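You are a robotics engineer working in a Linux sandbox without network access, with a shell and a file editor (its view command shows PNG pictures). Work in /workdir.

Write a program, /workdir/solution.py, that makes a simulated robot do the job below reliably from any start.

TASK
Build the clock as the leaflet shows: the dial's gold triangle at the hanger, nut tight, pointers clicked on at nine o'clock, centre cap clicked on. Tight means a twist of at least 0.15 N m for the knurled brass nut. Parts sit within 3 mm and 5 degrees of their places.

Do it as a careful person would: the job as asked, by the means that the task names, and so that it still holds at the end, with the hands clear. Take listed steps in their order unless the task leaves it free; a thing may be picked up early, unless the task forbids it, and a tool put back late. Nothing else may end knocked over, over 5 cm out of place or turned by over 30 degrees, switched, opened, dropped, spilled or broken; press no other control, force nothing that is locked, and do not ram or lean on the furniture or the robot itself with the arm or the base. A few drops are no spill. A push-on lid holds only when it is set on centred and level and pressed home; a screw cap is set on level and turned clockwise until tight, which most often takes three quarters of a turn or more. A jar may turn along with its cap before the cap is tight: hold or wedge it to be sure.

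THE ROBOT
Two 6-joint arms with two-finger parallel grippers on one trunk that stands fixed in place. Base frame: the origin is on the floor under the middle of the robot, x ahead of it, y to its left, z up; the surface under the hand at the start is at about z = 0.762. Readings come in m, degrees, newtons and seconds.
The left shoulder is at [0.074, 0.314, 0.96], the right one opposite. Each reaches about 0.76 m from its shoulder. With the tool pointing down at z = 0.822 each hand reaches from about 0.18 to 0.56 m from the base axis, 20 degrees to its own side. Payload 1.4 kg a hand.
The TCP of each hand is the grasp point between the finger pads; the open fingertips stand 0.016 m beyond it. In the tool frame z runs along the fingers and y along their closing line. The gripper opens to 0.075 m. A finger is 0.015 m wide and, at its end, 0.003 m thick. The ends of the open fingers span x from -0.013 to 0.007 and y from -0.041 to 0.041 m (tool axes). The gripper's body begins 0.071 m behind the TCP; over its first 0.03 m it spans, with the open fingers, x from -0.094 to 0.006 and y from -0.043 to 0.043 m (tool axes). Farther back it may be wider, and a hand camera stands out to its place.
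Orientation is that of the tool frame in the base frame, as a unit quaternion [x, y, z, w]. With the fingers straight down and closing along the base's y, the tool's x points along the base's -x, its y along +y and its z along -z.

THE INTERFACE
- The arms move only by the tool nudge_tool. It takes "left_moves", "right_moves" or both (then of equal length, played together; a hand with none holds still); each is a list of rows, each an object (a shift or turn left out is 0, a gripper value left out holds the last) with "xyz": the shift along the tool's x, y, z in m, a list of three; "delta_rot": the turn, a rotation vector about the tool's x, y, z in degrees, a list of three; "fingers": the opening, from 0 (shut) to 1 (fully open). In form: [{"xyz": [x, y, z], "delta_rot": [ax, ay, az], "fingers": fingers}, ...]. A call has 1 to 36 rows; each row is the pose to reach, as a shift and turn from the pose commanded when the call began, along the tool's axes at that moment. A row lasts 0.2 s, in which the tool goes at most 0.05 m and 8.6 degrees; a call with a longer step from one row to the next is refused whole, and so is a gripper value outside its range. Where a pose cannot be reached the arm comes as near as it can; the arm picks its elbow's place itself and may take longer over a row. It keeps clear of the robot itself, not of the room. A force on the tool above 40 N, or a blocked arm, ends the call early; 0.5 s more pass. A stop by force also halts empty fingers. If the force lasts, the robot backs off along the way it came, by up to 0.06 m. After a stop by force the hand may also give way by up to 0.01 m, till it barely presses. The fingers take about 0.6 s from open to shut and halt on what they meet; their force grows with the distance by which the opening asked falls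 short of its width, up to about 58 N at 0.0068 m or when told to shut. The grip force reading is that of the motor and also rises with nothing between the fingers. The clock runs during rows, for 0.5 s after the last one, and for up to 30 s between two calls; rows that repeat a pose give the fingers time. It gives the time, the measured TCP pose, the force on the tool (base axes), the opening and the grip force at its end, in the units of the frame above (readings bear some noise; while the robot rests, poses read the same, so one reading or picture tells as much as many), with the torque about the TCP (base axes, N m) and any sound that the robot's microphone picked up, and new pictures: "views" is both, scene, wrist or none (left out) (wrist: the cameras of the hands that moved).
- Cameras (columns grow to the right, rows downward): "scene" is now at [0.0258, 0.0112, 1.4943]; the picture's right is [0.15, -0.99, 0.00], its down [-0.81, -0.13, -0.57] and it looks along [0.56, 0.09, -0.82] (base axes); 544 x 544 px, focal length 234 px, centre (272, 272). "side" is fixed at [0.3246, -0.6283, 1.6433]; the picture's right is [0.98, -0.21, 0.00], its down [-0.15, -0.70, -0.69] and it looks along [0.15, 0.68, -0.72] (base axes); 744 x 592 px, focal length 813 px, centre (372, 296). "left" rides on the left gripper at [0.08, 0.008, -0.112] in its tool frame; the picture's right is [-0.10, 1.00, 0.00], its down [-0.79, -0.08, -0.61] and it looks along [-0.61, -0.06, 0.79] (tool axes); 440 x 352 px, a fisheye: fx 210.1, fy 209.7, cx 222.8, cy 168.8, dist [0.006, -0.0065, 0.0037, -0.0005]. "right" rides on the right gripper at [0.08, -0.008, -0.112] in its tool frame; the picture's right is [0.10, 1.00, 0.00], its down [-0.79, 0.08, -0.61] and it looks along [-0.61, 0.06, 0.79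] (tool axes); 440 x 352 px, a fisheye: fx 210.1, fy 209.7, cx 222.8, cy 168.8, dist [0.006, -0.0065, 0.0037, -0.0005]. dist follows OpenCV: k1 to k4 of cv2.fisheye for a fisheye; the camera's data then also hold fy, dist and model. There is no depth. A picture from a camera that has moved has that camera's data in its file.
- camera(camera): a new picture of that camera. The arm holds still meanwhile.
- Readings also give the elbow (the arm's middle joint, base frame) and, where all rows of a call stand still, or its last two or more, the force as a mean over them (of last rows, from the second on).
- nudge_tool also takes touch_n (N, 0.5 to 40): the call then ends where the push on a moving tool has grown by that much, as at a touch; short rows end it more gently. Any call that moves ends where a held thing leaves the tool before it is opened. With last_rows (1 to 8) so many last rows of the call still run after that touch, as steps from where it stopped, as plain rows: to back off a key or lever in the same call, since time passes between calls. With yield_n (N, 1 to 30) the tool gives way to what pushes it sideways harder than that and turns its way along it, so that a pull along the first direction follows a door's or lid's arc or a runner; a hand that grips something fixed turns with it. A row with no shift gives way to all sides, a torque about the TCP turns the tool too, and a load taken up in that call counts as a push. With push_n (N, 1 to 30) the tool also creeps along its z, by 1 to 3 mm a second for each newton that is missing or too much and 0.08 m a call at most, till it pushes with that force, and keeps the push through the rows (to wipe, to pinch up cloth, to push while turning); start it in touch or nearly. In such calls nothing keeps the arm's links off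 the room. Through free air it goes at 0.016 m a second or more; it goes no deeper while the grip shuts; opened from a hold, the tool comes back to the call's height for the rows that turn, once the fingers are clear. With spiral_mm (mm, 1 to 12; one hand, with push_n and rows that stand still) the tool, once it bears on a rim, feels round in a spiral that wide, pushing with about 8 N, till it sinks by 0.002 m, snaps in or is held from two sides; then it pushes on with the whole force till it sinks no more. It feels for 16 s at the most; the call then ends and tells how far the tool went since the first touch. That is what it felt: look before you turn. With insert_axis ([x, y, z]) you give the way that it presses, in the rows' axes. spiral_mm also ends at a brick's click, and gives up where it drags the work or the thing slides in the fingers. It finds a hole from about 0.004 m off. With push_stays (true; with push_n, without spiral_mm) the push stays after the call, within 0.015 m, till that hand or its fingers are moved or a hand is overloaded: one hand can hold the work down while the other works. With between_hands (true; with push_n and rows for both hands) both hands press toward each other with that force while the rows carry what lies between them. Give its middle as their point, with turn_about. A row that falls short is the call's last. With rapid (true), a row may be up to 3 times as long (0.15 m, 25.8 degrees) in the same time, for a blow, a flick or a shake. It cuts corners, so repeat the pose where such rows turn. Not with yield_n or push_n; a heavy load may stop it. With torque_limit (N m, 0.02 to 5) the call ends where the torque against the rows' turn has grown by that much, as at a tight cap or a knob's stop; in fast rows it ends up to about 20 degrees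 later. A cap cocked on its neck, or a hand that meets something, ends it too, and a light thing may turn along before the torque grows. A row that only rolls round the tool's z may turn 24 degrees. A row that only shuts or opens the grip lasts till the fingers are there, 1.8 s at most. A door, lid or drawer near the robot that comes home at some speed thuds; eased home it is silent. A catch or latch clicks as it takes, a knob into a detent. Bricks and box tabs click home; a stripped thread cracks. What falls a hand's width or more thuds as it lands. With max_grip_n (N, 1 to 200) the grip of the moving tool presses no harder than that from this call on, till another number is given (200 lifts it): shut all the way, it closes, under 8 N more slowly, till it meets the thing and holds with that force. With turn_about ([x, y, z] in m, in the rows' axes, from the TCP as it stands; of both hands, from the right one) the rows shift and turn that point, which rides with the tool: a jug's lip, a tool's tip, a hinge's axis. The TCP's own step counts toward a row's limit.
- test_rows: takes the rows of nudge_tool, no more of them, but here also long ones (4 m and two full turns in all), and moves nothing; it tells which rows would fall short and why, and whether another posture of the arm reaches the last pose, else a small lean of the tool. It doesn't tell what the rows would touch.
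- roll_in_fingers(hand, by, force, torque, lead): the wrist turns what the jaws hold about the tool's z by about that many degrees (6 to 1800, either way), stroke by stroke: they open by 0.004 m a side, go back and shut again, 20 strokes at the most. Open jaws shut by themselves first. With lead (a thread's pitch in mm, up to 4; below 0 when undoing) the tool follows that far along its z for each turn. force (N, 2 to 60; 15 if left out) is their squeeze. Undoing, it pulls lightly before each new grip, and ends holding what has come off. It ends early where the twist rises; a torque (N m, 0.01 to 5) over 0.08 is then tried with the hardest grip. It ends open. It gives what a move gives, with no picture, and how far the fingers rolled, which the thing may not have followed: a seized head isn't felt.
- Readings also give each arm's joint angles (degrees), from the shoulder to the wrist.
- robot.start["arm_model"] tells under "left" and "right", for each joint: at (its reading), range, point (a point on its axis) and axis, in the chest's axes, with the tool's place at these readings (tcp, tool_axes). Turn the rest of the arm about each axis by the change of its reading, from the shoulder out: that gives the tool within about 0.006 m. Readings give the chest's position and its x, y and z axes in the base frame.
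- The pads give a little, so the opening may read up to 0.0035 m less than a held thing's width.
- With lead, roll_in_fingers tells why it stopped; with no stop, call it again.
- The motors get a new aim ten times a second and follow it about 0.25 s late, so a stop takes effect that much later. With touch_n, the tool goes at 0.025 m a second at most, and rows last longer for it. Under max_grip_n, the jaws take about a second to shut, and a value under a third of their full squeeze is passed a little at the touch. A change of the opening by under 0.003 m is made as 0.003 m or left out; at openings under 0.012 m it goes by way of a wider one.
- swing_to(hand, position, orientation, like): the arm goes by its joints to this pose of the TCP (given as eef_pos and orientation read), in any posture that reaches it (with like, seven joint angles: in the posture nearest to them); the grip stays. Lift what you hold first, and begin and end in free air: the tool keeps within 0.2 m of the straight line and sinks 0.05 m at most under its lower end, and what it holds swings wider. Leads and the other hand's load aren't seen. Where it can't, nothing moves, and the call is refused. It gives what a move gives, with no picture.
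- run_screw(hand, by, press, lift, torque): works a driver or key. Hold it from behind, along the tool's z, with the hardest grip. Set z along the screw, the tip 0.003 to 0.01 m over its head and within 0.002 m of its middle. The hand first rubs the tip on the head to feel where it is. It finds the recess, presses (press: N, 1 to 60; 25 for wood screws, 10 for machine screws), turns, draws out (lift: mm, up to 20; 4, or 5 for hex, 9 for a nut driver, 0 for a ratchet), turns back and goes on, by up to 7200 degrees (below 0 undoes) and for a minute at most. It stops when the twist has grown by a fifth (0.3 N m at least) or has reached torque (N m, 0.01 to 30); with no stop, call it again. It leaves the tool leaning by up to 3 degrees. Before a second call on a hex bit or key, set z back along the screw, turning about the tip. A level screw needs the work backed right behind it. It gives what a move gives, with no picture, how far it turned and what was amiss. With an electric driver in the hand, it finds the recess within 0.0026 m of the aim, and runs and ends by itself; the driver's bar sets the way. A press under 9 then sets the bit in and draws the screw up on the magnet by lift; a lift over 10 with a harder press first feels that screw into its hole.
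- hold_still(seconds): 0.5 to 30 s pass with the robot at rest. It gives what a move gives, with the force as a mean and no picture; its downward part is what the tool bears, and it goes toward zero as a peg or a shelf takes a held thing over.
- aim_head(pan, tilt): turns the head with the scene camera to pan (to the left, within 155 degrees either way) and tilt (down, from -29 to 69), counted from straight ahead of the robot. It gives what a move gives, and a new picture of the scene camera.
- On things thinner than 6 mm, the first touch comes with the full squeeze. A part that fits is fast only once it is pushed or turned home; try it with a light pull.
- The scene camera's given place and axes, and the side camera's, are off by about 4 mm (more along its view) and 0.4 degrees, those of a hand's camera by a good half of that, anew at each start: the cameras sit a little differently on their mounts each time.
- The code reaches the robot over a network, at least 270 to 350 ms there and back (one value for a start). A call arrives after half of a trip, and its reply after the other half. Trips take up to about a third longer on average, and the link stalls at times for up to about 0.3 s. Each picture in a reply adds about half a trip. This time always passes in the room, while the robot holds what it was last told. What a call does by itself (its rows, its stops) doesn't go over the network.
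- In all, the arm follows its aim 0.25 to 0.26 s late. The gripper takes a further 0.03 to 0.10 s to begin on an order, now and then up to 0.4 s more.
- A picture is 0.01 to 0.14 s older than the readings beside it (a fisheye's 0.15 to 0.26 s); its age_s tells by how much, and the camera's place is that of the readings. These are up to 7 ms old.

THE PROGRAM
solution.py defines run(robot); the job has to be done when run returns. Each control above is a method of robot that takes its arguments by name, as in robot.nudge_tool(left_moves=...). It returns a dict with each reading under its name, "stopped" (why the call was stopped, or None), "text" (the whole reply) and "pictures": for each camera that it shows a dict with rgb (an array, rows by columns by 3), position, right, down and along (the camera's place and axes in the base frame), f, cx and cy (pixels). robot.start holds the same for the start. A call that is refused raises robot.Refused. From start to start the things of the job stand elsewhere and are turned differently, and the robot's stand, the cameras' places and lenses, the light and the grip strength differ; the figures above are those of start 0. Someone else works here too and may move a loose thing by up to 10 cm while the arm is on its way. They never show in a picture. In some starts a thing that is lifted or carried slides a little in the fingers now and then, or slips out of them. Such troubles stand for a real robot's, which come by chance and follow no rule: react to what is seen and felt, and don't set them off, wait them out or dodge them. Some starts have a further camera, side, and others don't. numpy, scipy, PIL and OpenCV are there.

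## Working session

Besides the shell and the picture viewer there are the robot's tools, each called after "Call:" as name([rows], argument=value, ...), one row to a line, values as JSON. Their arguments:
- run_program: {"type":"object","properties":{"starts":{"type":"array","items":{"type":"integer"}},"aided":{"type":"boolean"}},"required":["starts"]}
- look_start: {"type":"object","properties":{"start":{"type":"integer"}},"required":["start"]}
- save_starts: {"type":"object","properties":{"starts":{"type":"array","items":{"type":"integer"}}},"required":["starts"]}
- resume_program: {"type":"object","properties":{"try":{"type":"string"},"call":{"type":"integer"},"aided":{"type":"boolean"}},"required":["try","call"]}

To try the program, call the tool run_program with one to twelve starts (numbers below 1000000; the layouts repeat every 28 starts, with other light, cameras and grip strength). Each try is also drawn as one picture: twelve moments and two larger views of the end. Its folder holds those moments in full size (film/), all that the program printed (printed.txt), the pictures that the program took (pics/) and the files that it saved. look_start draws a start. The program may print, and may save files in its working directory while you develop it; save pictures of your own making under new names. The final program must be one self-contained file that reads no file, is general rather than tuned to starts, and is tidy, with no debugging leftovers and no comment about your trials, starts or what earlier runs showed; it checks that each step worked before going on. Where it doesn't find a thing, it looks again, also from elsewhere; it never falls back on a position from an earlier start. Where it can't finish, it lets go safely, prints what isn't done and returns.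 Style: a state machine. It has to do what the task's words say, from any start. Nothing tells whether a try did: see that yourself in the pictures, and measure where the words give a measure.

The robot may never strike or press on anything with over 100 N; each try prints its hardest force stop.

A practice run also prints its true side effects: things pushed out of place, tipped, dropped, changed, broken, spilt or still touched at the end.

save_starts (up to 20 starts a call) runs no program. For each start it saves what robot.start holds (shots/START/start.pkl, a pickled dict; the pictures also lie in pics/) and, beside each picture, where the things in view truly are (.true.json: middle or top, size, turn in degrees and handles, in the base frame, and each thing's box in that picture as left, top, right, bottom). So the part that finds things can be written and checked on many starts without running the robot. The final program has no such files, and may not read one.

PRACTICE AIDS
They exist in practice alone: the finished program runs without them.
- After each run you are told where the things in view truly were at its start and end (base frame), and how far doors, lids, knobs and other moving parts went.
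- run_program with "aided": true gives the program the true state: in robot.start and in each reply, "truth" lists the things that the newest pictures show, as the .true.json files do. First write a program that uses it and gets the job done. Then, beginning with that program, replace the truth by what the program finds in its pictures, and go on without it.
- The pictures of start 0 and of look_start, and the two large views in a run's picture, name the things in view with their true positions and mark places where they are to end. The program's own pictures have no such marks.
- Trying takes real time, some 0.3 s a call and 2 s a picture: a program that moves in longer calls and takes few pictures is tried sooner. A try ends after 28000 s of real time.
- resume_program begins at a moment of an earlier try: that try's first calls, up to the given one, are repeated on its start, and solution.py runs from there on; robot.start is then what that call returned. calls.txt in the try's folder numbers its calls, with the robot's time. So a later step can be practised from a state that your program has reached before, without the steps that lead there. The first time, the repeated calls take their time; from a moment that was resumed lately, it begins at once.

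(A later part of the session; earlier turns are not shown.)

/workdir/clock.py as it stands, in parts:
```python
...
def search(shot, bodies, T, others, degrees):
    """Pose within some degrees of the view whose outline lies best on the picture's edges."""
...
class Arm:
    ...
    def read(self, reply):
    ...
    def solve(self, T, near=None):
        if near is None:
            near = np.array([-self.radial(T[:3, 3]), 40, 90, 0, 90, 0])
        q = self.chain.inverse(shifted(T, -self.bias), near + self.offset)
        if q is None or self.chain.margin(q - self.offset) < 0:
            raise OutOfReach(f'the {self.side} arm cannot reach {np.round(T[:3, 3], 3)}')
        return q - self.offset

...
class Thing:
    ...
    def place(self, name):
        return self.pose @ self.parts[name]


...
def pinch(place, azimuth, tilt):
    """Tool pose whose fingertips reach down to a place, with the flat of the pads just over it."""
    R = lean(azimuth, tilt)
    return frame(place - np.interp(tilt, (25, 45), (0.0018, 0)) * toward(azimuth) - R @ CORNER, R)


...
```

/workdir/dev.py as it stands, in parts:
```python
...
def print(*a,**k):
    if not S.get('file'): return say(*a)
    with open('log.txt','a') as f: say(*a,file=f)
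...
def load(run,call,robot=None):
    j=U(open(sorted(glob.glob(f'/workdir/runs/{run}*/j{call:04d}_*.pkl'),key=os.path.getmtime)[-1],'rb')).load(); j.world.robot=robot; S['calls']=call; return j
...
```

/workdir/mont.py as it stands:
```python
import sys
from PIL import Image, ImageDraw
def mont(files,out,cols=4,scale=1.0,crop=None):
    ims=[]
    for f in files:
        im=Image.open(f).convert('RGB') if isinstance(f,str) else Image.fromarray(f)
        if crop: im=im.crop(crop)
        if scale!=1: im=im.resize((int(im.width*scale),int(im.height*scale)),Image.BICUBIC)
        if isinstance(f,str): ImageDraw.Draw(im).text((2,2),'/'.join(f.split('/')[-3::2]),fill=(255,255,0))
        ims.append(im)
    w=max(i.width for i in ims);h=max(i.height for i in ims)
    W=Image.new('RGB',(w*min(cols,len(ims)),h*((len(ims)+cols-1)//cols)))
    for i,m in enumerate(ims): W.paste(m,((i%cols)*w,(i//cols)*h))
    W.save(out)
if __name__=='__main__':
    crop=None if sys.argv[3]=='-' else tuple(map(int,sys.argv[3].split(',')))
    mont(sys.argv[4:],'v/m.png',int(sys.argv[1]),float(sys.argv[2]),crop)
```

```bash
cd /workdir && awk '/== fetch_minute/,0' runs/030_start2/log.txt | grep -v "^      dial\|^      press" | cut -c1-170 | awk '/pulse/{n++; if(n>60 && n%12) next} {print}' | head -130
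```

```text
== fetch_minute call 752 pics 297 t 1170.0 real 2168
   plan [28.  34.2 33.5]
   sight 755 r point 1.00 n207 jump [-1.3 -0.9 -0.5  0.2 -0.3  0.7]
   plan [30.  34.  33.5]
   sight 757 r point 1.00 n271 jump [ 1.2  0.2  0.9  0.  -0.1 -0.1]
   sight 759 r point 1.00 n272 jump [-0.1 -0.1  0.2 -0.2  0.   0. ]
   sight 761 r point 1.00 n254 jump [-0.6  0.3 -0.   0.1  0.2  0. ]
      pulse 763 want [ 0.2 -1.7 -2.6] got [-1.2 -3.4 -2.6] kick [109 412 235  87 301 152] 0.99
      pulse 765 want [1.4 1.3] got [ 0.5  0.9 -0. ] kick [109 412 247  92 301 152] 0.99
      pulse 767 want [0.9 0.4] got [ 0.9 -0.5  0.2] kick [109 412 236 102 301 152] 0.98
      pulse 769 want [0.  0.9] got [0.1 0.4 0. ] kick [109 412 236 104 301 164] 0.99
   servo 4 err [ 0.4 -1.9 -2.8] -> [ 0.1  0.7 -0.5] J3 114
   measure 773 minute pointer 1.00 n50 d [ 0.5 -0.7 -0.  -1.1  0.4  1.5] at [ -41.4 -296.3  -31.9] hd 2.9 sl 1.2
      T nute pointer [ 509. -284.  790.] yaw -90.0 tilt 0 [0.787, 0.794]
== thread_minute call 773 pics 307 t 1199.4 real 2201
   sight 776 r clock 0.82 n249 jump [ 0.1 -1.   0.  -0.1 -0.  -0.5]
   measure 776 minute pointer 0.96 n48 d [ 0.   0.  -0.1 -0.6 -0.1  0.6] at [-0.1 -3.2 72. ] hd 1.2 sl 1.9
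      T nute pointer [558.   7. 892.] yaw -91.0 tilt 1 [0.888, 0.896]
   sight 778 r clock 0.82 n256 jump [ 0.   0.1 -0.4 -0.  -0.   0.1]
   sight 780 r clock 0.80 n281 jump [-0.5 -0.2 -0.5 -0.3 -0.2 -0.1]
   measure 780 minute pointer 0.87 n46 d [-0.   0.1  0.1  0.7  0.8  0.9] at [-0.2 -2.6 43.2] hd 1.8 sl 1.8
      T nute pointer [558.   8. 863.] yaw -92.0 tilt 0 [0.86, 0.867]
   measure 780 SHAFT 0.64 n11 d [ 0.5 -0.7  0.  -0.   0.   0. ] at [ 0.5 -0.7  0. ] hd 0.0 sl 0.0
      pulse 782 want [1.3 1.4] got [2.2 0.5 0.7] at [ 0.7 -1.1 43.9] kick [109 412 214 109 301 164] 0.80
      pulse 784 want [-0.6  0.9] got [-1.8  0.1 -0.4] at [-1.1 -1.  43.5] kick [109 412 214 118 301 139] 0.83
      pulse 786 want [0.9 0.9] got [0.5 1.5 0.2] at [-0.6  0.4 43.7] kick [109 412 219 112 301 139] 0.82
      pulse 788 want [ 0.5 -0.4 -4. ] got [ 0.5 -0.9 -3.3] at [-0.1 -0.4 40.4] kick [104 412 216 112 300 139] 0.75
      pulse 790 want [ 0.1  0.4 -4. ] got [ 0.1  0.4 -0.1] at [-0.  -0.1 40.3] kick [104 412 234 111 319 139] 0.75
      pulse 792 want [ 0.   0.1 -4. ] got [ 0.1  0.1 -2.8] at [ 0.  -0.  37.5] kick [104 412 234 111 321 139] 0.76
      pulse 794 want [-0.  0. -4.] got [-0.1 -0.1 -0. ] at [-0.  -0.1 37.5] kick [104 412 250 111 340 139] 0.75
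      pulse 796 want [ 0.   0.1 -4. ] got [ 0.1  0.  -0. ] at [ 0.  -0.1 37.5] kick [104 412 256 111 359 139] 0.77
      pulse 798 want [-0.   0.1 -4. ] got [ 0.  0. -0.] at [ 0.  -0.1 37.4] kick [104 412 256 111 378 139] 0.78
      pulse 800 want [-0.  0. -4.] got [ 0. -0. -0.] at [ 0.  -0.1 37.4] kick [104 412 256 111 384 139] 0.77
      pulse 802 want [-0.   0.1 -4. ] got [ 0. -0. -0.] at [ 0.1 -0.1 37.4] kick [104 412 256 111 384 139] 0.76
      pulse 804 want [-0.1  0.1 -4. ] got [ 0.1 -0.1  2.2] at [ 0.1 -0.1 39.6] kick [104 412 256 111 384 139] 0.77
      pulse 806 want [-0.1  0.1 -4. ] got [-0.2  0.1 -2.6] at [-0.1  0.  37. ] kick [104 412 256 111 384 139] 0.76
      pulse 808 want [ 0.1 -0.  -4. ] got [ 0.  0. -0.] at [-0.1  0.  37. ] kick [104 412 256 111 384 139] 0.76
      pulse 810 want [ 0.1 -0.  -4. ] got [ 0. -0.  0.] at [-0.1  0.  37. ] kick [104 412 256 111 384 139] 0.76
      pulse 812 want [ 0.1 -0.  -4. ] got [ 0. -0.  0.] at [-0.1  0.  37. ] kick [104 412 256 111 384 139] 0.75
      pulse 814 want [-0.5 -0. ] got [0.1 0.  0.1] at [-0.   0.  37.1] kick [104 412 256 111 384 152] 0.75
      pulse 816 want [-0.6 -0. ] got [ 0.1 -0.   0.1] at [ 0.1  0.  37.2] kick [104 412 256 111 384 165] 0.74
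      pulse 818 want [-0.6 -0. ] got [-0.  -0.   0.1] at [ 0.   0.  37.3] kick [104 412 256 111 384 180] 0.75
      pulse 820 want [-0.6 -0. ] got [-0.2  0.   0.5] at [-0.2  0.  37.9] kick [104 412 256 111 384 183] 0.75
      pulse 822 want [-0.5 -0. ] got [ 0.7 -0.1  1.9] at [ 0.6 -0.1 39.8] kick [104 412 256 111 384 196] 0.75
      pulse 824 want [-1.1  0. ] got [-0.4  0.1  0. ] at [ 0.2  0.  39.8] kick [104 412 256 111 384 204] 0.75
      pulse 826 want [-0.8 -0. ] got [-0.2  0.   0. ] at [-0.   0.  39.8] kick [104 412 256 111 384 211] 0.75
      pulse 828 want [-0.6 -0. ] got [-1.1  0.  -0.4] at [-1.1  0.  39.4] kick [104 412 256 111 384 199] 0.75
      pulse 830 want [ 0.4 -0.  -4. ] got [ 1.5 -0.  -2.8] at [ 0.4  0.  36.7] kick [104 412 234 111 384 199] 0.77
      pulse 832 want [-0.9 -0. ] got [-0.7  0.  -0.3] at [-0.3  0.  36.4] kick [104 412 234 111 384 200] 0.77
      pulse 834 want [-0.3 -0.  -4. ] got [ 0.1  0.  -4.5] at [-0.2  0.1 31.8] kick [104 412 221 111 379 200] 0.75
      pulse 836 want [-0.5 -0.  -1.5] got [ 0.   0.1 -0.2] at [-0.1  0.1 31.6] kick [104 412 221 111 384 200] 0.74
      pulse 838 want [-0.5 -0.1 -1.3] got [0. 0. 0.] at [-0.1  0.1 31.6] kick [104 412 221 111 384 209] 0.75
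      pulse 840 want [-0.5 -0.1 -1.3] got [-0. -0.  0.] at [-0.1  0.1 31.7] kick [104 412 221 111 384 218] 0.75
   lowered minute pointer 30 [-0.2  0.  31.7] hd 1.8 q [33.7 53.7 53.2 43.5 90.9  0.4]
== press_minute call 840 pics 340 t 1273.6 real 2347
   HEARD 844 snap
== release_minute call 846 pics 341 t 1282.1 real 2366
   sight 850 r clock 0.68 n287 jump [-0.2  0.2  1.1  0.2  0.3  0.1]
   measure 850 minute pointer 0.93 n45 d [-0.4  0.7 -0.2 -0.1 -0.1  5.8] at [-0.4  0.7 29. ] hd 7.6 sl 0.1
      T nute pointer [558.  13. 851.] yaw -84.0 tilt 0 [0.847, 0.854]
minute pointer: done
== fetch_cap call 850 pics 342 t 1287.8 real 2376
   plan [30.  15.4 33.5]
   sight 853 r point 1.00 n130 jump [-1.5 -0.  -0.7  0.2 -0.1  0.4]
   plan [30.  15.4 33.5]
   sight 855 r point 1.00 n194 jump [ 0.4 -0.4  0.7  0.  -0.1  0.1]
   sight 857 r point 1.00 n217 jump [ 0.2  0.2  0.3  0.2 -0.1 -0.3]
   sight 859 r point 0.98 n219 jump [-0.3 -0.  -0.4 -0.1  0.2  0.2]
      pulse 861 want [-0.1  0.9 -3. ] got [-2.2  0.2 -8.2] kick [104 412 211 116 352 200] 1.00
      pulse 863 want [1.7 0.7 3. ] got [ 2.2 -0.   4.2] kick [104 404 211 125 352 200] 1.00
      pulse 865 want [-0.   0.7 -0.8] got [-1.  -0.1 -2.9] kick [104 404 211 133 342 200] 1.00
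      pulse 867 want [0.5 0.7 1.7] got [0.7 0.3 3.6] kick [104 392 211 136 342 182] 1.00
      pulse 869 want [ 0.   0.4 -1.5] got [-0.9  0.1 -3.6] kick [104 392 207 142 332 182] 1.00
      pulse 871 want [0.7 0.4 1.6] got [0.6 1.7 1.5] kick [104 391 207 128 332 182] 1.00
      pulse 873 want [ 0.1 -0.9] got [ 0.  -1.6 -0. ] kick [ 96 391 207 128 332 182] 1.00
   servo 7 err [-0.3  1.2 -5. ] -> [0.3 0.4 0.3] J3 106
   measure 877 cap 1.00 n20 d [ 0.  -0.1  0.1  0.3 -0.6 -0.1] at [ -25.3 -190.5  -36.5] hd 0.9 sl 0.3
      T s centre cap [ 501. -179.  788.] yaw -91.0 tilt 1 [0.782, 0.793]
== thread_cap call 877 pics 355 t 1322.5 real 2413
   sight 880 r clock 0.67 n268 jump [0.3 0.3 0.6 0.  0.  0. ]
   measure 880 cap 1.00 n20 d [ 0.   0.  -0.1 -0.7  0.7 -0.1] at [ 1.5 -2.5 78.5] hd 18.6 sl 0.5
      T s centre cap [532.   8. 901.] yaw -74.0 tilt 3 [0.895, 0.906]
   sight 882 r clock 0.68 n296 jump [-0.6 -0.  -0.2 -0.1 -0.2  0. ]
   sight 884 r clock 0.70 n314 jump [-0.8  0.8 -0.  -0.2  0.  -0. ]
   measure 884 cap 1.00 n21 d [ 0.1 -0.1 -0.   1.2 -0.1 -0.2] at [ 0.8 -0.2 49.2] hd 18.4 sl 1.0
      T s centre cap [532.  10. 871.] yaw -74.0 tilt 3 [0.866, 0.877]
   measure 884 SHAFT 1.00 n8 d [ 0.3 -0.4  0.   0.   0.   0. ] at [ 0.3 -0.4  0. ] hd 0.0 sl 0.0
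      pulse 886 want [-0.4  0.4 -4. ] got [ 0.  -0.1 -2.9] at [ 0.5 -0.6 46.4] kick [ 96 391 200 133 333 182] 0.72
      pulse 888 want [-0.4  0.5] got [-1.3  0.2 -0.4] at [-0.7 -0.3 45.9] kick [ 96 391 200 134 333 166] 0.74
      pulse 890 want [0.6 0.3] got [0.1 1.4 0.2] at [-0.6  1.1 46.1] kick [ 96 391 214 125 333 166] 0.73
      pulse 892 want [ 0.5 -0.9] got [ 0.  -0.   0.1] at [-0.6  1.1 46.2] kick [105 391 227 125 333 166] 0.73
      pulse 894 want [ 0.5 -0.9] got [ 0.7 -0.4  0.2] at [ 0.1  0.6 46.3] kick [107 391 221 125 333 166] 0.71
      pulse 896 want [-0.1 -0.5] got [-0.  -0.   0.1] at [ 0.1  0.6 46.4] kick [113 391 221 125 333 166] 0.71
      pulse 898 want [-0.1 -0.5] got [ 0.1 -0.1  0.1] at [ 0.2  0.6 46.5] kick [120 391 221 125 333 166] 0.73
      pulse 900 want [-0.2 -0.5] got [ 0.  -0.4  0. ] at [ 0.2  0.2 46.5] kick [120 391 221 125 333 166] 0.72
      pulse 902 want [-0.2 -0.2 -4. ] got [-0.   0.1 -3.4] at [ 0.2  0.3 43.1] kick [120 391 219 125 332 166] 0.68
      pulse 904 want [-0.1 -0.2 -4. ] got [ 2.4 -0.   2.9] at [ 2.6  0.2 46.1] kick [124 391 191 125 351 166] 0.70
      pulse 906 want [-2.2 -0.2] got [-1.   0.1  0.1] at [ 1.6  0.3 46.2] kick [124 391 191 125 351 179] 0.73
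      pulse 908 want [-1.4 -0.3] got [-1.7  0.  -0.5] at [-0.1  0.3 45.6] kick [129 391 191 125 351 167] 0.71
      pulse 910 want [ 0.1 -0.3 -4. ] got [ 0.1  0.  -2.6] at [-0.   0.3 43. ] kick [133 391 192 125 353 167] 0.68
      pulse 912 want [ 0.  -0.3 -4. ] got [-0.2 -0.2 -0.2] at [-0.2  0.2 42.8] kick [138 391 208 125 372 167] 0.67
      pulse 914 want [ 0.1 -0.1 -4. ] got [ 2.3 -0.1  0.4] at [ 2.1  0.1 43.2] kick [138 391 179 125 383 167] 0.68
      pulse 916 want [-1.8 -0. ] got [-0.  0.  0.] at [ 2.1  0.1 43.2] kick [138 391 179 125 383 198] 0.69
      pulse 918 want [-1.8 -0.1] got [-0.   0.1  0. ] at [ 2.1  0.1 43.2] kick [138 391 179 125 383 230] 0.68
      pulse 920 want [-1.8 -0.1] got [-0. -0. -0.] at [ 2.   0.1 43.2] kick [138 391 179 125 383 261] 0.69
      pulse 922 want [-1.7 -0.1] got [-0.1  0.  -0. ] at [ 2.   0.2 43.1] kick [138 391 179 125 383 288] 0.68
      pulse 946 want [ 0.3  0.1 -4. ] got [ 0.1  0.1 -0.1] at [-0.3 -0.  42.2] kick [138 391 256 129 384 246] 0.66
      pulse 970 want [ 1.  -0.1] got [ 0.3 -0.   0.5] at [-0.1  0.1 42.5] kick [138 391 256 129 384 246] 0.66
      pulse 994 want [ 2.  -0.2] got [ 0.2 -3.5 -0. ] at [-1.4 -3.3 46.8] kick [111 391 237 131 384 228] 0.69
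      pulse 1018 want [ 0.2  0.1 -4. ] got [ 1.7 -0.1 -3.5] at [ 2.2 -0.2 42.7] kick [111 391 190 126 375 222] 0.69
      pulse 1042 want [-0.4  0.2] got [-1.7  0.2 -0.4] at [-0.5 -0.1 42.5] kick [111 391 183 134 384 263] 0.67
      pulse 1066 want [-3.  0.] got [-0.1 -0.  -0. ] at [ 4.9 -0.1 42.2] kick [111 391 139 143 376 288] 0.70
      pulse 1090 want [ 1.8 -0.1] got [0.6 0.  0.2] at [-0.8  0.2 47. ] kick [111 391 210 143 376 208] 0.70
      pulse 1114 want [-0.  0. -4.] got [ 2.6  0.1 -0.6] at [ 3.3  0.1 44.2] kick [111 391 161 143 384 205] 0.70
      pulse 1138 want [-3.   0.2] got [-0.9 -0.1 -0.6] at [ 3.7 -0.4 47.9] kick [106 391  80 124 384 248] 0.70
      pulse 1162 want [ 0.7  0.1 -4. ] got [ 5.8 -0.1 -3.5] at [ 5.8 -0.2 46.9] kick [ 84 391  80 137 376 182] 0.67
   lowered cap 150 [-0.8 -0.2 38.9] hd 18.7 q [33.5 63.5 32.  60.2 89.4 -1.8]
== press_cap call 1184 pics 508 t 1645.0 real 3275
press (cap): it does not click
END call 1192 pics 508 real 3320 cpu 51
```

```bash
cd /workdir
cat > t22.py <<'E'
import re,glob,numpy as np
np.set_printoptions(precision=1,suppress=True)
Y={0:160,1:-40,2:10,3:60,8:110,11:60,14:60,22:60}
for s in Y:
    L=open(f'runs/030_start{s}/log.txt').read().split('\n'); st=''; out={}
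    for i,l in enumerate(L):
        if l.startswith('=='): st=l.split()[1]
        m=re.match(r'\s+measure \d+ (\w+).*? at \[(.*?)\] hd',l)
        if m and st.startswith('thread') and m[1] not in('SHAFT',) and L[i+1].strip().startswith('T '):
            e=np.array(m[2].split(),float); t=re.search(r'\[(.*?)\] yaw.*\[(.*?),(.*?)\]',L[i+1]); c=np.array(t[1].split(),float)
            h={'spacer':4,'washer':2,'nut':8,'hour':7,'minute':7,'cap':11,'dial':6}[m[1]]
            foot=(float(t[2])+float(t[3]))*500-h/2-818
            out.setdefault(m[1],[]).append(np.r_[c[0]-530-e[0],c[1]-Y[s]-e[1],foot-e[2]])
        if 'lowered' in l: out.setdefault(l.split()[1],[]); print(s,l.split('q')[0].strip(),'| truth-est',np.mean(out[l.split()[1]],0) if out[l.split()[1]] else '')
E
python3 t22.py; python3 - <<'E'
import sys; sys.path.insert(0,'/workdir')
import dev; from dev import *
j=load('030_start0',635); a=j.world.right; print(a.chain.low,a.chain.high,a.offset)
b=j.world.things['pointer board']; T=pinch(b.place('minute pointer')[:3,3],38.5,48); print(a.solve(T), T[:3,3]*1e3, j.shaft*1e3)
E
```

```text
0 lowered spacer 23 [0.3 0.1 4.9] hd -30.6 | truth-est [ 0.1 -0.   0.3]
0 lowered dial 18 [0.3 0.9 7.5] hd 5.4 | truth-est [-0.8 -1.   1.7]
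0 lowered washer 17 [ 0.2 -0.1 14. ] hd -37.0 | truth-est [ 0.2 -0.1  0.1]
0 lowered nut 27 [-0.9 -0.6 16.5] hd 16.8 | truth-est [ 0.5  0.8 -0.8]
0 lowered hour pointer 14 [-0.2 -0.6 23.6] hd 91.7 | truth-est [ 0.4 18.9 -1.4]
1 lowered spacer 23 [-0.1  0.   3.6] hd -33.8 | truth-est [-0.1  0.2  0.4]
2 lowered spacer 23 [ 0.  -0.   3.7] hd -29.4 | truth-est [ 0.3 -0.7 -0.2]
2 lowered dial 17 [0.5 0.1 2.6] hd 6.9 | truth-est [-1.6 -1.4  2.6]
2 lowered washer 15 [ 0.9 -0.8 14.2] hd -26.1 | truth-est [-1.   0.3  1.3]
2 lowered nut 20 [-0.5 -0.4 16.6] hd 20.1 | truth-est [ 1.   0.8 -1.2]
2 lowered hour pointer 18 [-0.4 -0.4 23.3] hd 90.4 | truth-est [ 0.6 18.5 -1.2]
2 lowered minute pointer 30 [-0.2  0.  31.7] hd 1.8 | truth-est [28.1  0.4 -1.4]
2 lowered cap 150 [-0.8 -0.2 38.9] hd 18.7 | truth-est [ 0.8  0.3 -1.4]
3 lowered spacer 23 [-0.  -0.   4.4] hd -28.1 | truth-est [ 0.7 -0.8 -0.5]
3 lowered dial 160 [ 1.6  2.  20.6] hd 9.4 | truth-est [-2.1 -2.1  0.4]
8 lowered spacer 12 [-0.9  0.1  4.9] hd -22.7 | truth-est [ 0.3 -0.   0. ]
8 lowered dial 23 [0.7 0.7 4.9] hd 15.4 | truth-est [-1.  -0.8  2. ]
8 lowered washer 105 [ 0.6 -1.7 35.8] hd -20.5 | truth-est [-6.6  2.2  5.8]
11 lowered spacer 20 [-0.5  0.1  3.5] hd -27.5 | truth-est [ 0.7 -0.3 -0.3]
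11 lowered dial 13 [0.7 0.  4.6] hd -165.9 | truth-est [-0.9 -1.1  2.1]
14 lowered spacer 25 [-0.3  0.1  3.3] hd -39.2 | truth-est [ 0.6 -0.6  0.3]
14 lowered dial 19 [0.8 0.6 6. ] hd -3.6 | truth-est [-1.  -2.   1.1]
14 lowered washer 17 [ 0.3 -0.2 14.7] hd -41.2 | truth-est [ 0.8 -0.6  0.2]
14 lowered nut 23 [-0.8 -0.6 16.5] hd 27.0 | truth-est [ 0.6  0.7 -1. ]
14 lowered hour pointer 15 [-0.3 -0.4 23.7] hd 93.1 | truth-est [ 1.2 18.4 -1.2]
14 lowered minute pointer 37 [-0.1 -0.5 31.5] hd 3.5 | truth-est [28.1 -0.2 -1.1]
14 lowered cap 14 [ 0.  -0.2 38.9] hd 27.9 | truth-est [ 0.3  0.4 -0.7]
22 lowered spacer 19 [ 0.4 -0.   4.2] hd -17.7 | truth-est [ 0.2 -0.3 -0.2]
22 lowered dial 160 [ 3.6  0.3 11.6] hd 13.0 | truth-est [-1.5 -1.8  1.5]
[-148.  -88.    2.  -88.    2. -118.] [173. 118. 175.  88. 178. 118.] [-1.8  1.1 -1.1  3.7 -0.7 -1.7]
[ 14.9  29.2 136.1 -34.4  71.5 -16.1] [ 451.6 -165.4  770.6] [532.7 152.2 819.1]
```

```bash
cd /workdir && for s in 0 2 8 11 14; do echo S$s; awk '/== watch/,/== fetch_washer/' runs/030_start$s/log.txt | grep -A1 "measure.* dial\|sight.* r " | grep -v "^--\|pulse" | cut -c1-150 | awk '{printf "%s", $0; if (/T |sight/) print ""}' | sed 's/  */ /g' | cut -c1-200 | head -9; done
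```

```text
S0
 sight 105 r clock 0.91 n180 jump [ 9.5 -12.2 -12.3 -2.9 2.2 2. ]
 sight 106 r clock 0.93 n189 jump [-0. 0. -0.1 0. -0.1 0.1]
== thread_dial_dial call 106 pics 46 t 149.4 real 239 measure 108 dial 0.73 n107 d [-1.1 -1.4 1.4 0.2 0.5 -0.9] at [ 2. 1.9 62.4] hd 3.2 sl 4.8 T d clock dial [531. 161. 886.] yaw -87.0 tilt 4 [0.876,
 measure 110 dial 0.77 n113 d [-0.6 -1.4 1.4 0.3 0.4 -0.6] at [ 0.3 1.3 54.5] hd 3.1 sl 4.5 T d clock dial [530. 160. 878.] yaw -87.0 tilt 3 [0.869, 0.886]
 measure 112 dial 0.67 n114 d [ 0.5 -1.1 1.2 -0.8 -1.4 -1.8] at [-1. 0.7 47.9] hd 2.5 sl 3.2 T d clock dial [528. 160. 870.] yaw -88.0 tilt 3 [0.862, 0.878]
 measure 153 dial 0.78 n130 d [ 0.2 -0. 0.4 -0.1 -0.7 -0.8] at [-0.2 2.7 3. ] hd 4.9 sl 0.3 T d clock dial [530. 160. 825.] yaw -85.0 tilt 0 [0.822, 0.828]
 measure 159 dial 0.82 n124 d [ 0.1 0.1 0.2 0.1 -0.3 -0.3] at [-0.5 2.1 3.2] hd 0.1 sl 0.3 T d clock dial [530. 160. 825.] yaw -85.0 tilt 0 [0.822, 0.828]
 measure 161 dial 0.84 n124 d [ 0.1 0.2 0. 0.1 -0.2 -0.5] at [0.7 1.7 3.7] hd -3.8 sl 1.4 T d clock dial [531. 159. 825.] yaw -89.0 tilt 1 [0.82, 0.831]
 measure 163 dial 0.85 n124 d [ 0.3 -0.7 1.8 -0.3 -2. -1.3] at [0.1 2.2 3.8] hd 0.4 sl 1.8 T d clock dial [531. 159. 825.] yaw -89.0 tilt 2 [0.819, 0.832]
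S2
 sight 113 r clock 0.95 n188 jump [-1.4 -1.7 -1.5 -0. 1.4 -0.6]
 sight 114 r clock 0.95 n188 jump [0.1 0. 0.1 0. 0. 0. ]
== thread_dial_dial call 114 pics 50 t 158.2 real 242 measure 116 dial 0.90 n102 d [-0.9 0.1 1.2 0.9 0.2 0.5] at [ 1.9 1.9 62.4] hd 5.5 sl 4.9 T d clock dial [530. 11. 886.] yaw -85.0 tilt 5 [0.875, 0
 measure 118 dial 0.94 n102 d [-1.1 -0.1 1.3 0.6 0.4 0. ] at [ 1.5 1.8 52.5] hd 5.3 sl 5.2 T d clock dial [530. 10. 876.] yaw -85.0 tilt 5 [0.865, 0.888]
 measure 120 dial 0.80 n107 d [-1.4 -0.2 2.5 1.2 -0.2 0.4] at [ 2.5 1.5 51.9] hd 4.8 sl 3.5 T d clock dial [531. 10. 875.] yaw -85.0 tilt 4 [0.867, 0.884]
 measure 159 dial 0.73 n122 d [ 0.8 0.3 0.1 -0.4 -1.8 -0.8] at [1.1 0.5 2.3] hd 6.6 sl 0.3 T d clock dial [529. 10. 825.] yaw -83.0 tilt 0 [0.822, 0.828]
 measure 165 dial 0.76 n122 d [ 1. 0.3 0.2 -0.1 -1.6 -0.6] at [1.3 0.6 2.6] hd 1.5 sl 1.4 T d clock dial [529. 9. 825.] yaw -82.0 tilt 1 [0.82, 0.83]
 measure 167 dial 0.80 n120 d [ 0.8 0.3 0.6 -0.3 -1.8 -0.6] at [ 3. -0. 3.1] hd -5.5 sl 2.5 T d clock dial [531. 9. 826.] yaw -88.0 tilt 2 [0.819, 0.833]
 measure 169 dial 0.80 n122 d [ 0.8 0.1 0.9 -0.4 -2.2 -0.7] at [3. 0.2 3.1] hd -0.2 sl 2.5 T d clock dial [531. 9. 826.] yaw -88.0 tilt 2 [0.819, 0.833]
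S8
 sight 93 r clock 0.90 n169 jump [ 12.7 -13.3 -7.4 -2.9 1.6 -0.9]
 sight 94 r clock 0.92 n184 jump [0.2 0. 0. 0. 0. 0.1]
== thread_dial_dial call 94 pics 39 t 143.5 real 198 measure 96 dial 0.89 n102 d [-0.9 -0.1 1.1 0.7 0.5 0.1] at [ 2.4 1.4 61. ] hd 13.6 sl 5.0 T d clock dial [532. 111. 884.] yaw -77.0 tilt 4 [0.874, 
 measure 98 dial 0.82 n109 d [-0.2 0.1 1. 0.6 0.1 -0.2] at [-0.2 0.7 54.6] hd 12.6 sl 4.5 T d clock dial [529. 110. 877.] yaw -78.0 tilt 4 [0.868, 0.887]
 measure 100 dial 0.70 n109 d [ 0.5 0. 0.5 -0.5 -1.3 -1.3] at [ 1.8 1.2 48. ] hd 12.8 sl 3.3 T d clock dial [530. 110. 871.] yaw -77.0 tilt 3 [0.862, 0.879]
 measure 151 dial 0.74 n125 d [ 0.5 0.2 1.3 -0.2 -2.7 -1. ] at [0.2 1.7 2.7] hd 14.5 sl 0.2 T d clock dial [529. 110. 825.] yaw -76.0 tilt 0 [0.822, 0.828]
 measure 157 dial 0.78 n125 d [ 0.9 0.3 1.2 0. -2.5 -0.8] at [0.5 1.9 2.8] hd 0.5 sl 0.2 T d clock dial [529. 110. 825.] yaw -76.0 tilt 0 [0.822, 0.828]
 measure 159 dial 0.81 n124 d [ 0.4 -0.8 2.1 -0.6 -2.6 -1.1] at [1.7 1.3 2.9] hd -11.6 sl 0.1 T d clock dial [531. 109. 825.] yaw -87.0 tilt 0 [0.822, 0.828]
 measure 161 dial 0.83 n126 d [ 0.3 -0.7 2.2 -0.8 -2.8 -0.9] at [1.5 1.4 2.9] hd -0.4 sl 0.1 T d clock dial [531. 109. 825.] yaw -88.0 tilt 0 [0.822, 0.828]
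S11
 sight 104 r clock 0.93 n174 jump [-8.7 2.9 3.4 -0.8 -1.4 2. ]
 sight 105 r clock 0.91 n174 jump [-0.1 0.2 0.1 -0.1 -0. 0. ]
== thread_dial_dial call 105 pics 45 t 150.9 real 224 measure 107 dial 0.87 n99 d [-0.7 0. 0.8 0.5 0.2 0.1] at [ 6.5 2.2 63.6] hd -167.7 sl 3.7 T d clock dial [536. 61. 887.] yaw -78.0 tilt 4 [0.878, 
 measure 109 dial 0.82 n106 d [-0.5 0.2 1.4 1. -0. 0.6] at [ 0.5 2.2 55.8] hd 12.2 sl 4.0 T d clock dial [529. 61. 879.] yaw -78.0 tilt 4 [0.869, 0.888]
 measure 111 dial 0.82 n105 d [-0.1 0.1 0.7 0.2 -0.3 -0. ] at [ 0.8 1.8 48.3] hd 11.9 sl 3.4 T d clock dial [530. 61. 871.] yaw -78.0 tilt 3 [0.863, 0.88]
 measure 142 dial 0.68 n118 d [ 1. 0.5 0.1 -0.4 -2.4 -1.1] at [1. 1.1 2.9] hd 13.3 sl 0.5 T d clock dial [529. 60. 825.] yaw -77.0 tilt 0 [0.822, 0.828]
 measure 148 dial 0.74 n121 d [ 0.8 0.5 0.2 -0. -1.6 -0.5] at [0.5 3. 2.6] hd 0.1 sl 0.8 T d clock dial [529. 60. 825.] yaw -77.0 tilt 0 [0.822, 0.828]
 measure 150 dial 0.71 n121 d [ 0.9 0.5 0.3 0.1 -1.8 -0.6] at [0.6 2.3 2.7] hd 0.0 sl 0.7 T d clock dial [529. 60. 825.] yaw -77.0 tilt 0 [0.822, 0.828]
 measure 152 dial 0.77 n121 d [ 0.8 0.6 0.1 0.1 -1.4 -0.5] at [0.7 2.4 2.6] hd 0.0 sl 0.8 T d clock dial [529. 60. 825.] yaw -77.0 tilt 0 [0.822, 0.828]
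S14
 sight 113 r clock 0.94 n178 jump [ 8. -14.1 -11.3 -4.1 2.6 -1.1]
 sight 114 r clock 0.95 n187 jump [ 0.2 0.1 -0. 0.1 -0. 0. ]
== thread_dial_dial call 114 pics 50 t 156.4 real 253 measure 116 dial 0.77 n104 d [ 0.3 -0.9 1.1 -0.9 -1. -1.5] at [-3.9 1.1 63.1] hd -5.4 sl 3.6 T d clock dial [525. 59. 885.] yaw -96.0 tilt 4 [0.87
 measure 118 dial 0.80 n108 d [ 0.1 -1.9 1.6 -1.3 -1.3 -2.1] at [ 0.9 1. 54.3] hd -5.8 sl 2.8 T d clock dial [530. 59. 876.] yaw -96.0 tilt 3 [0.87, 0.883]
 measure 120 dial 0.77 n108 d [ 0.2 -1.7 1.5 -1.3 -1.4 -1.7] at [ 1.9 0.9 51.7] hd -5.8 sl 2.8 T d clock dial [531. 59. 874.] yaw -96.0 tilt 3 [0.866, 0.881]
 measure 163 dial 0.79 n119 d [ 0.3 -0.3 1.1 -0.6 -1.8 -0.9] at [1.6 0.8 2.7] hd -4.6 sl 0.2 T d clock dial [529. 60. 825.] yaw -94.0 tilt 0 [0.822, 0.828]
 measure 169 dial 0.84 n122 d [ 0. -1. 2.4 -0.9 -2.5 -1.1] at [0.8 1. 2.9] hd 0.0 sl 0.3 T d clock dial [529. 60. 825.] yaw -94.0 tilt 0 [0.822, 0.828]
 measure 171 dial 0.82 n124 d [ 0.2 -0.9 2.3 -0.7 -2.4 -0.8] at [3. 0.5 3.5] hd 4.8 sl 2.0 T d clock dial [531. 59. 826.] yaw -90.0 tilt 2 [0.819, 0.832]
 measure 174 dial 0.80 n126 d [ 0.5 0. 0.6 -0.1 -1.4 -0.5] at [2.9 0.2 3. ] hd -0.0 sl 0.1 T d clock dial [531. 59. 825.] yaw -90.0 tilt 0 [0.822, 0.828]
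```

```bash
cd /workdir && ls runs/030_start2 | grep "^d01[0-7]" | tr '\n' ' '; python3 mont.py 2 1 - $(ls runs/030_start2/d01*_clock.jpg | sed -n 3p) $(ls runs/030_start2/d01*_m_dial.jpg | sed -n '1p;3p;$p')
```

```text
d0101_dial.jpg d0103_dial.jpg d0113_clock.jpg d0114_clock.jpg d0116_m_dial.jpg d0118_m_dial.jpg d0120_m_dial.jpg d0122_m_dial.jpg d0124_m_dial.jpg d0126_m_dial.jpg d0128_m_dial.jpg d0130_m_dial.jpg d0132_m_dial.jpg d0134_m_dial.jpg d0136_m_dial.jpg d0138_m_dial.jpg d0140_m_dial.jpg d0142_m_dial.jpg d0144_m_dial.jpg d0146_m_dial.jpg d0148_m_dial.jpg d0150_m_dial.jpg d0152_m_dial.jpg d0154_m_dial.jpg d0159_m_dial.jpg d0161_clock.jpg d0163_clock.jpg d0165_m_dial.jpg d0167_m_dial.jpg d0169_m_dial.jpg d0171_m_dial.jpg d0174_m_dial.jpg d0175_m_SHAFT.jpg d0178_dial.jpg 
```

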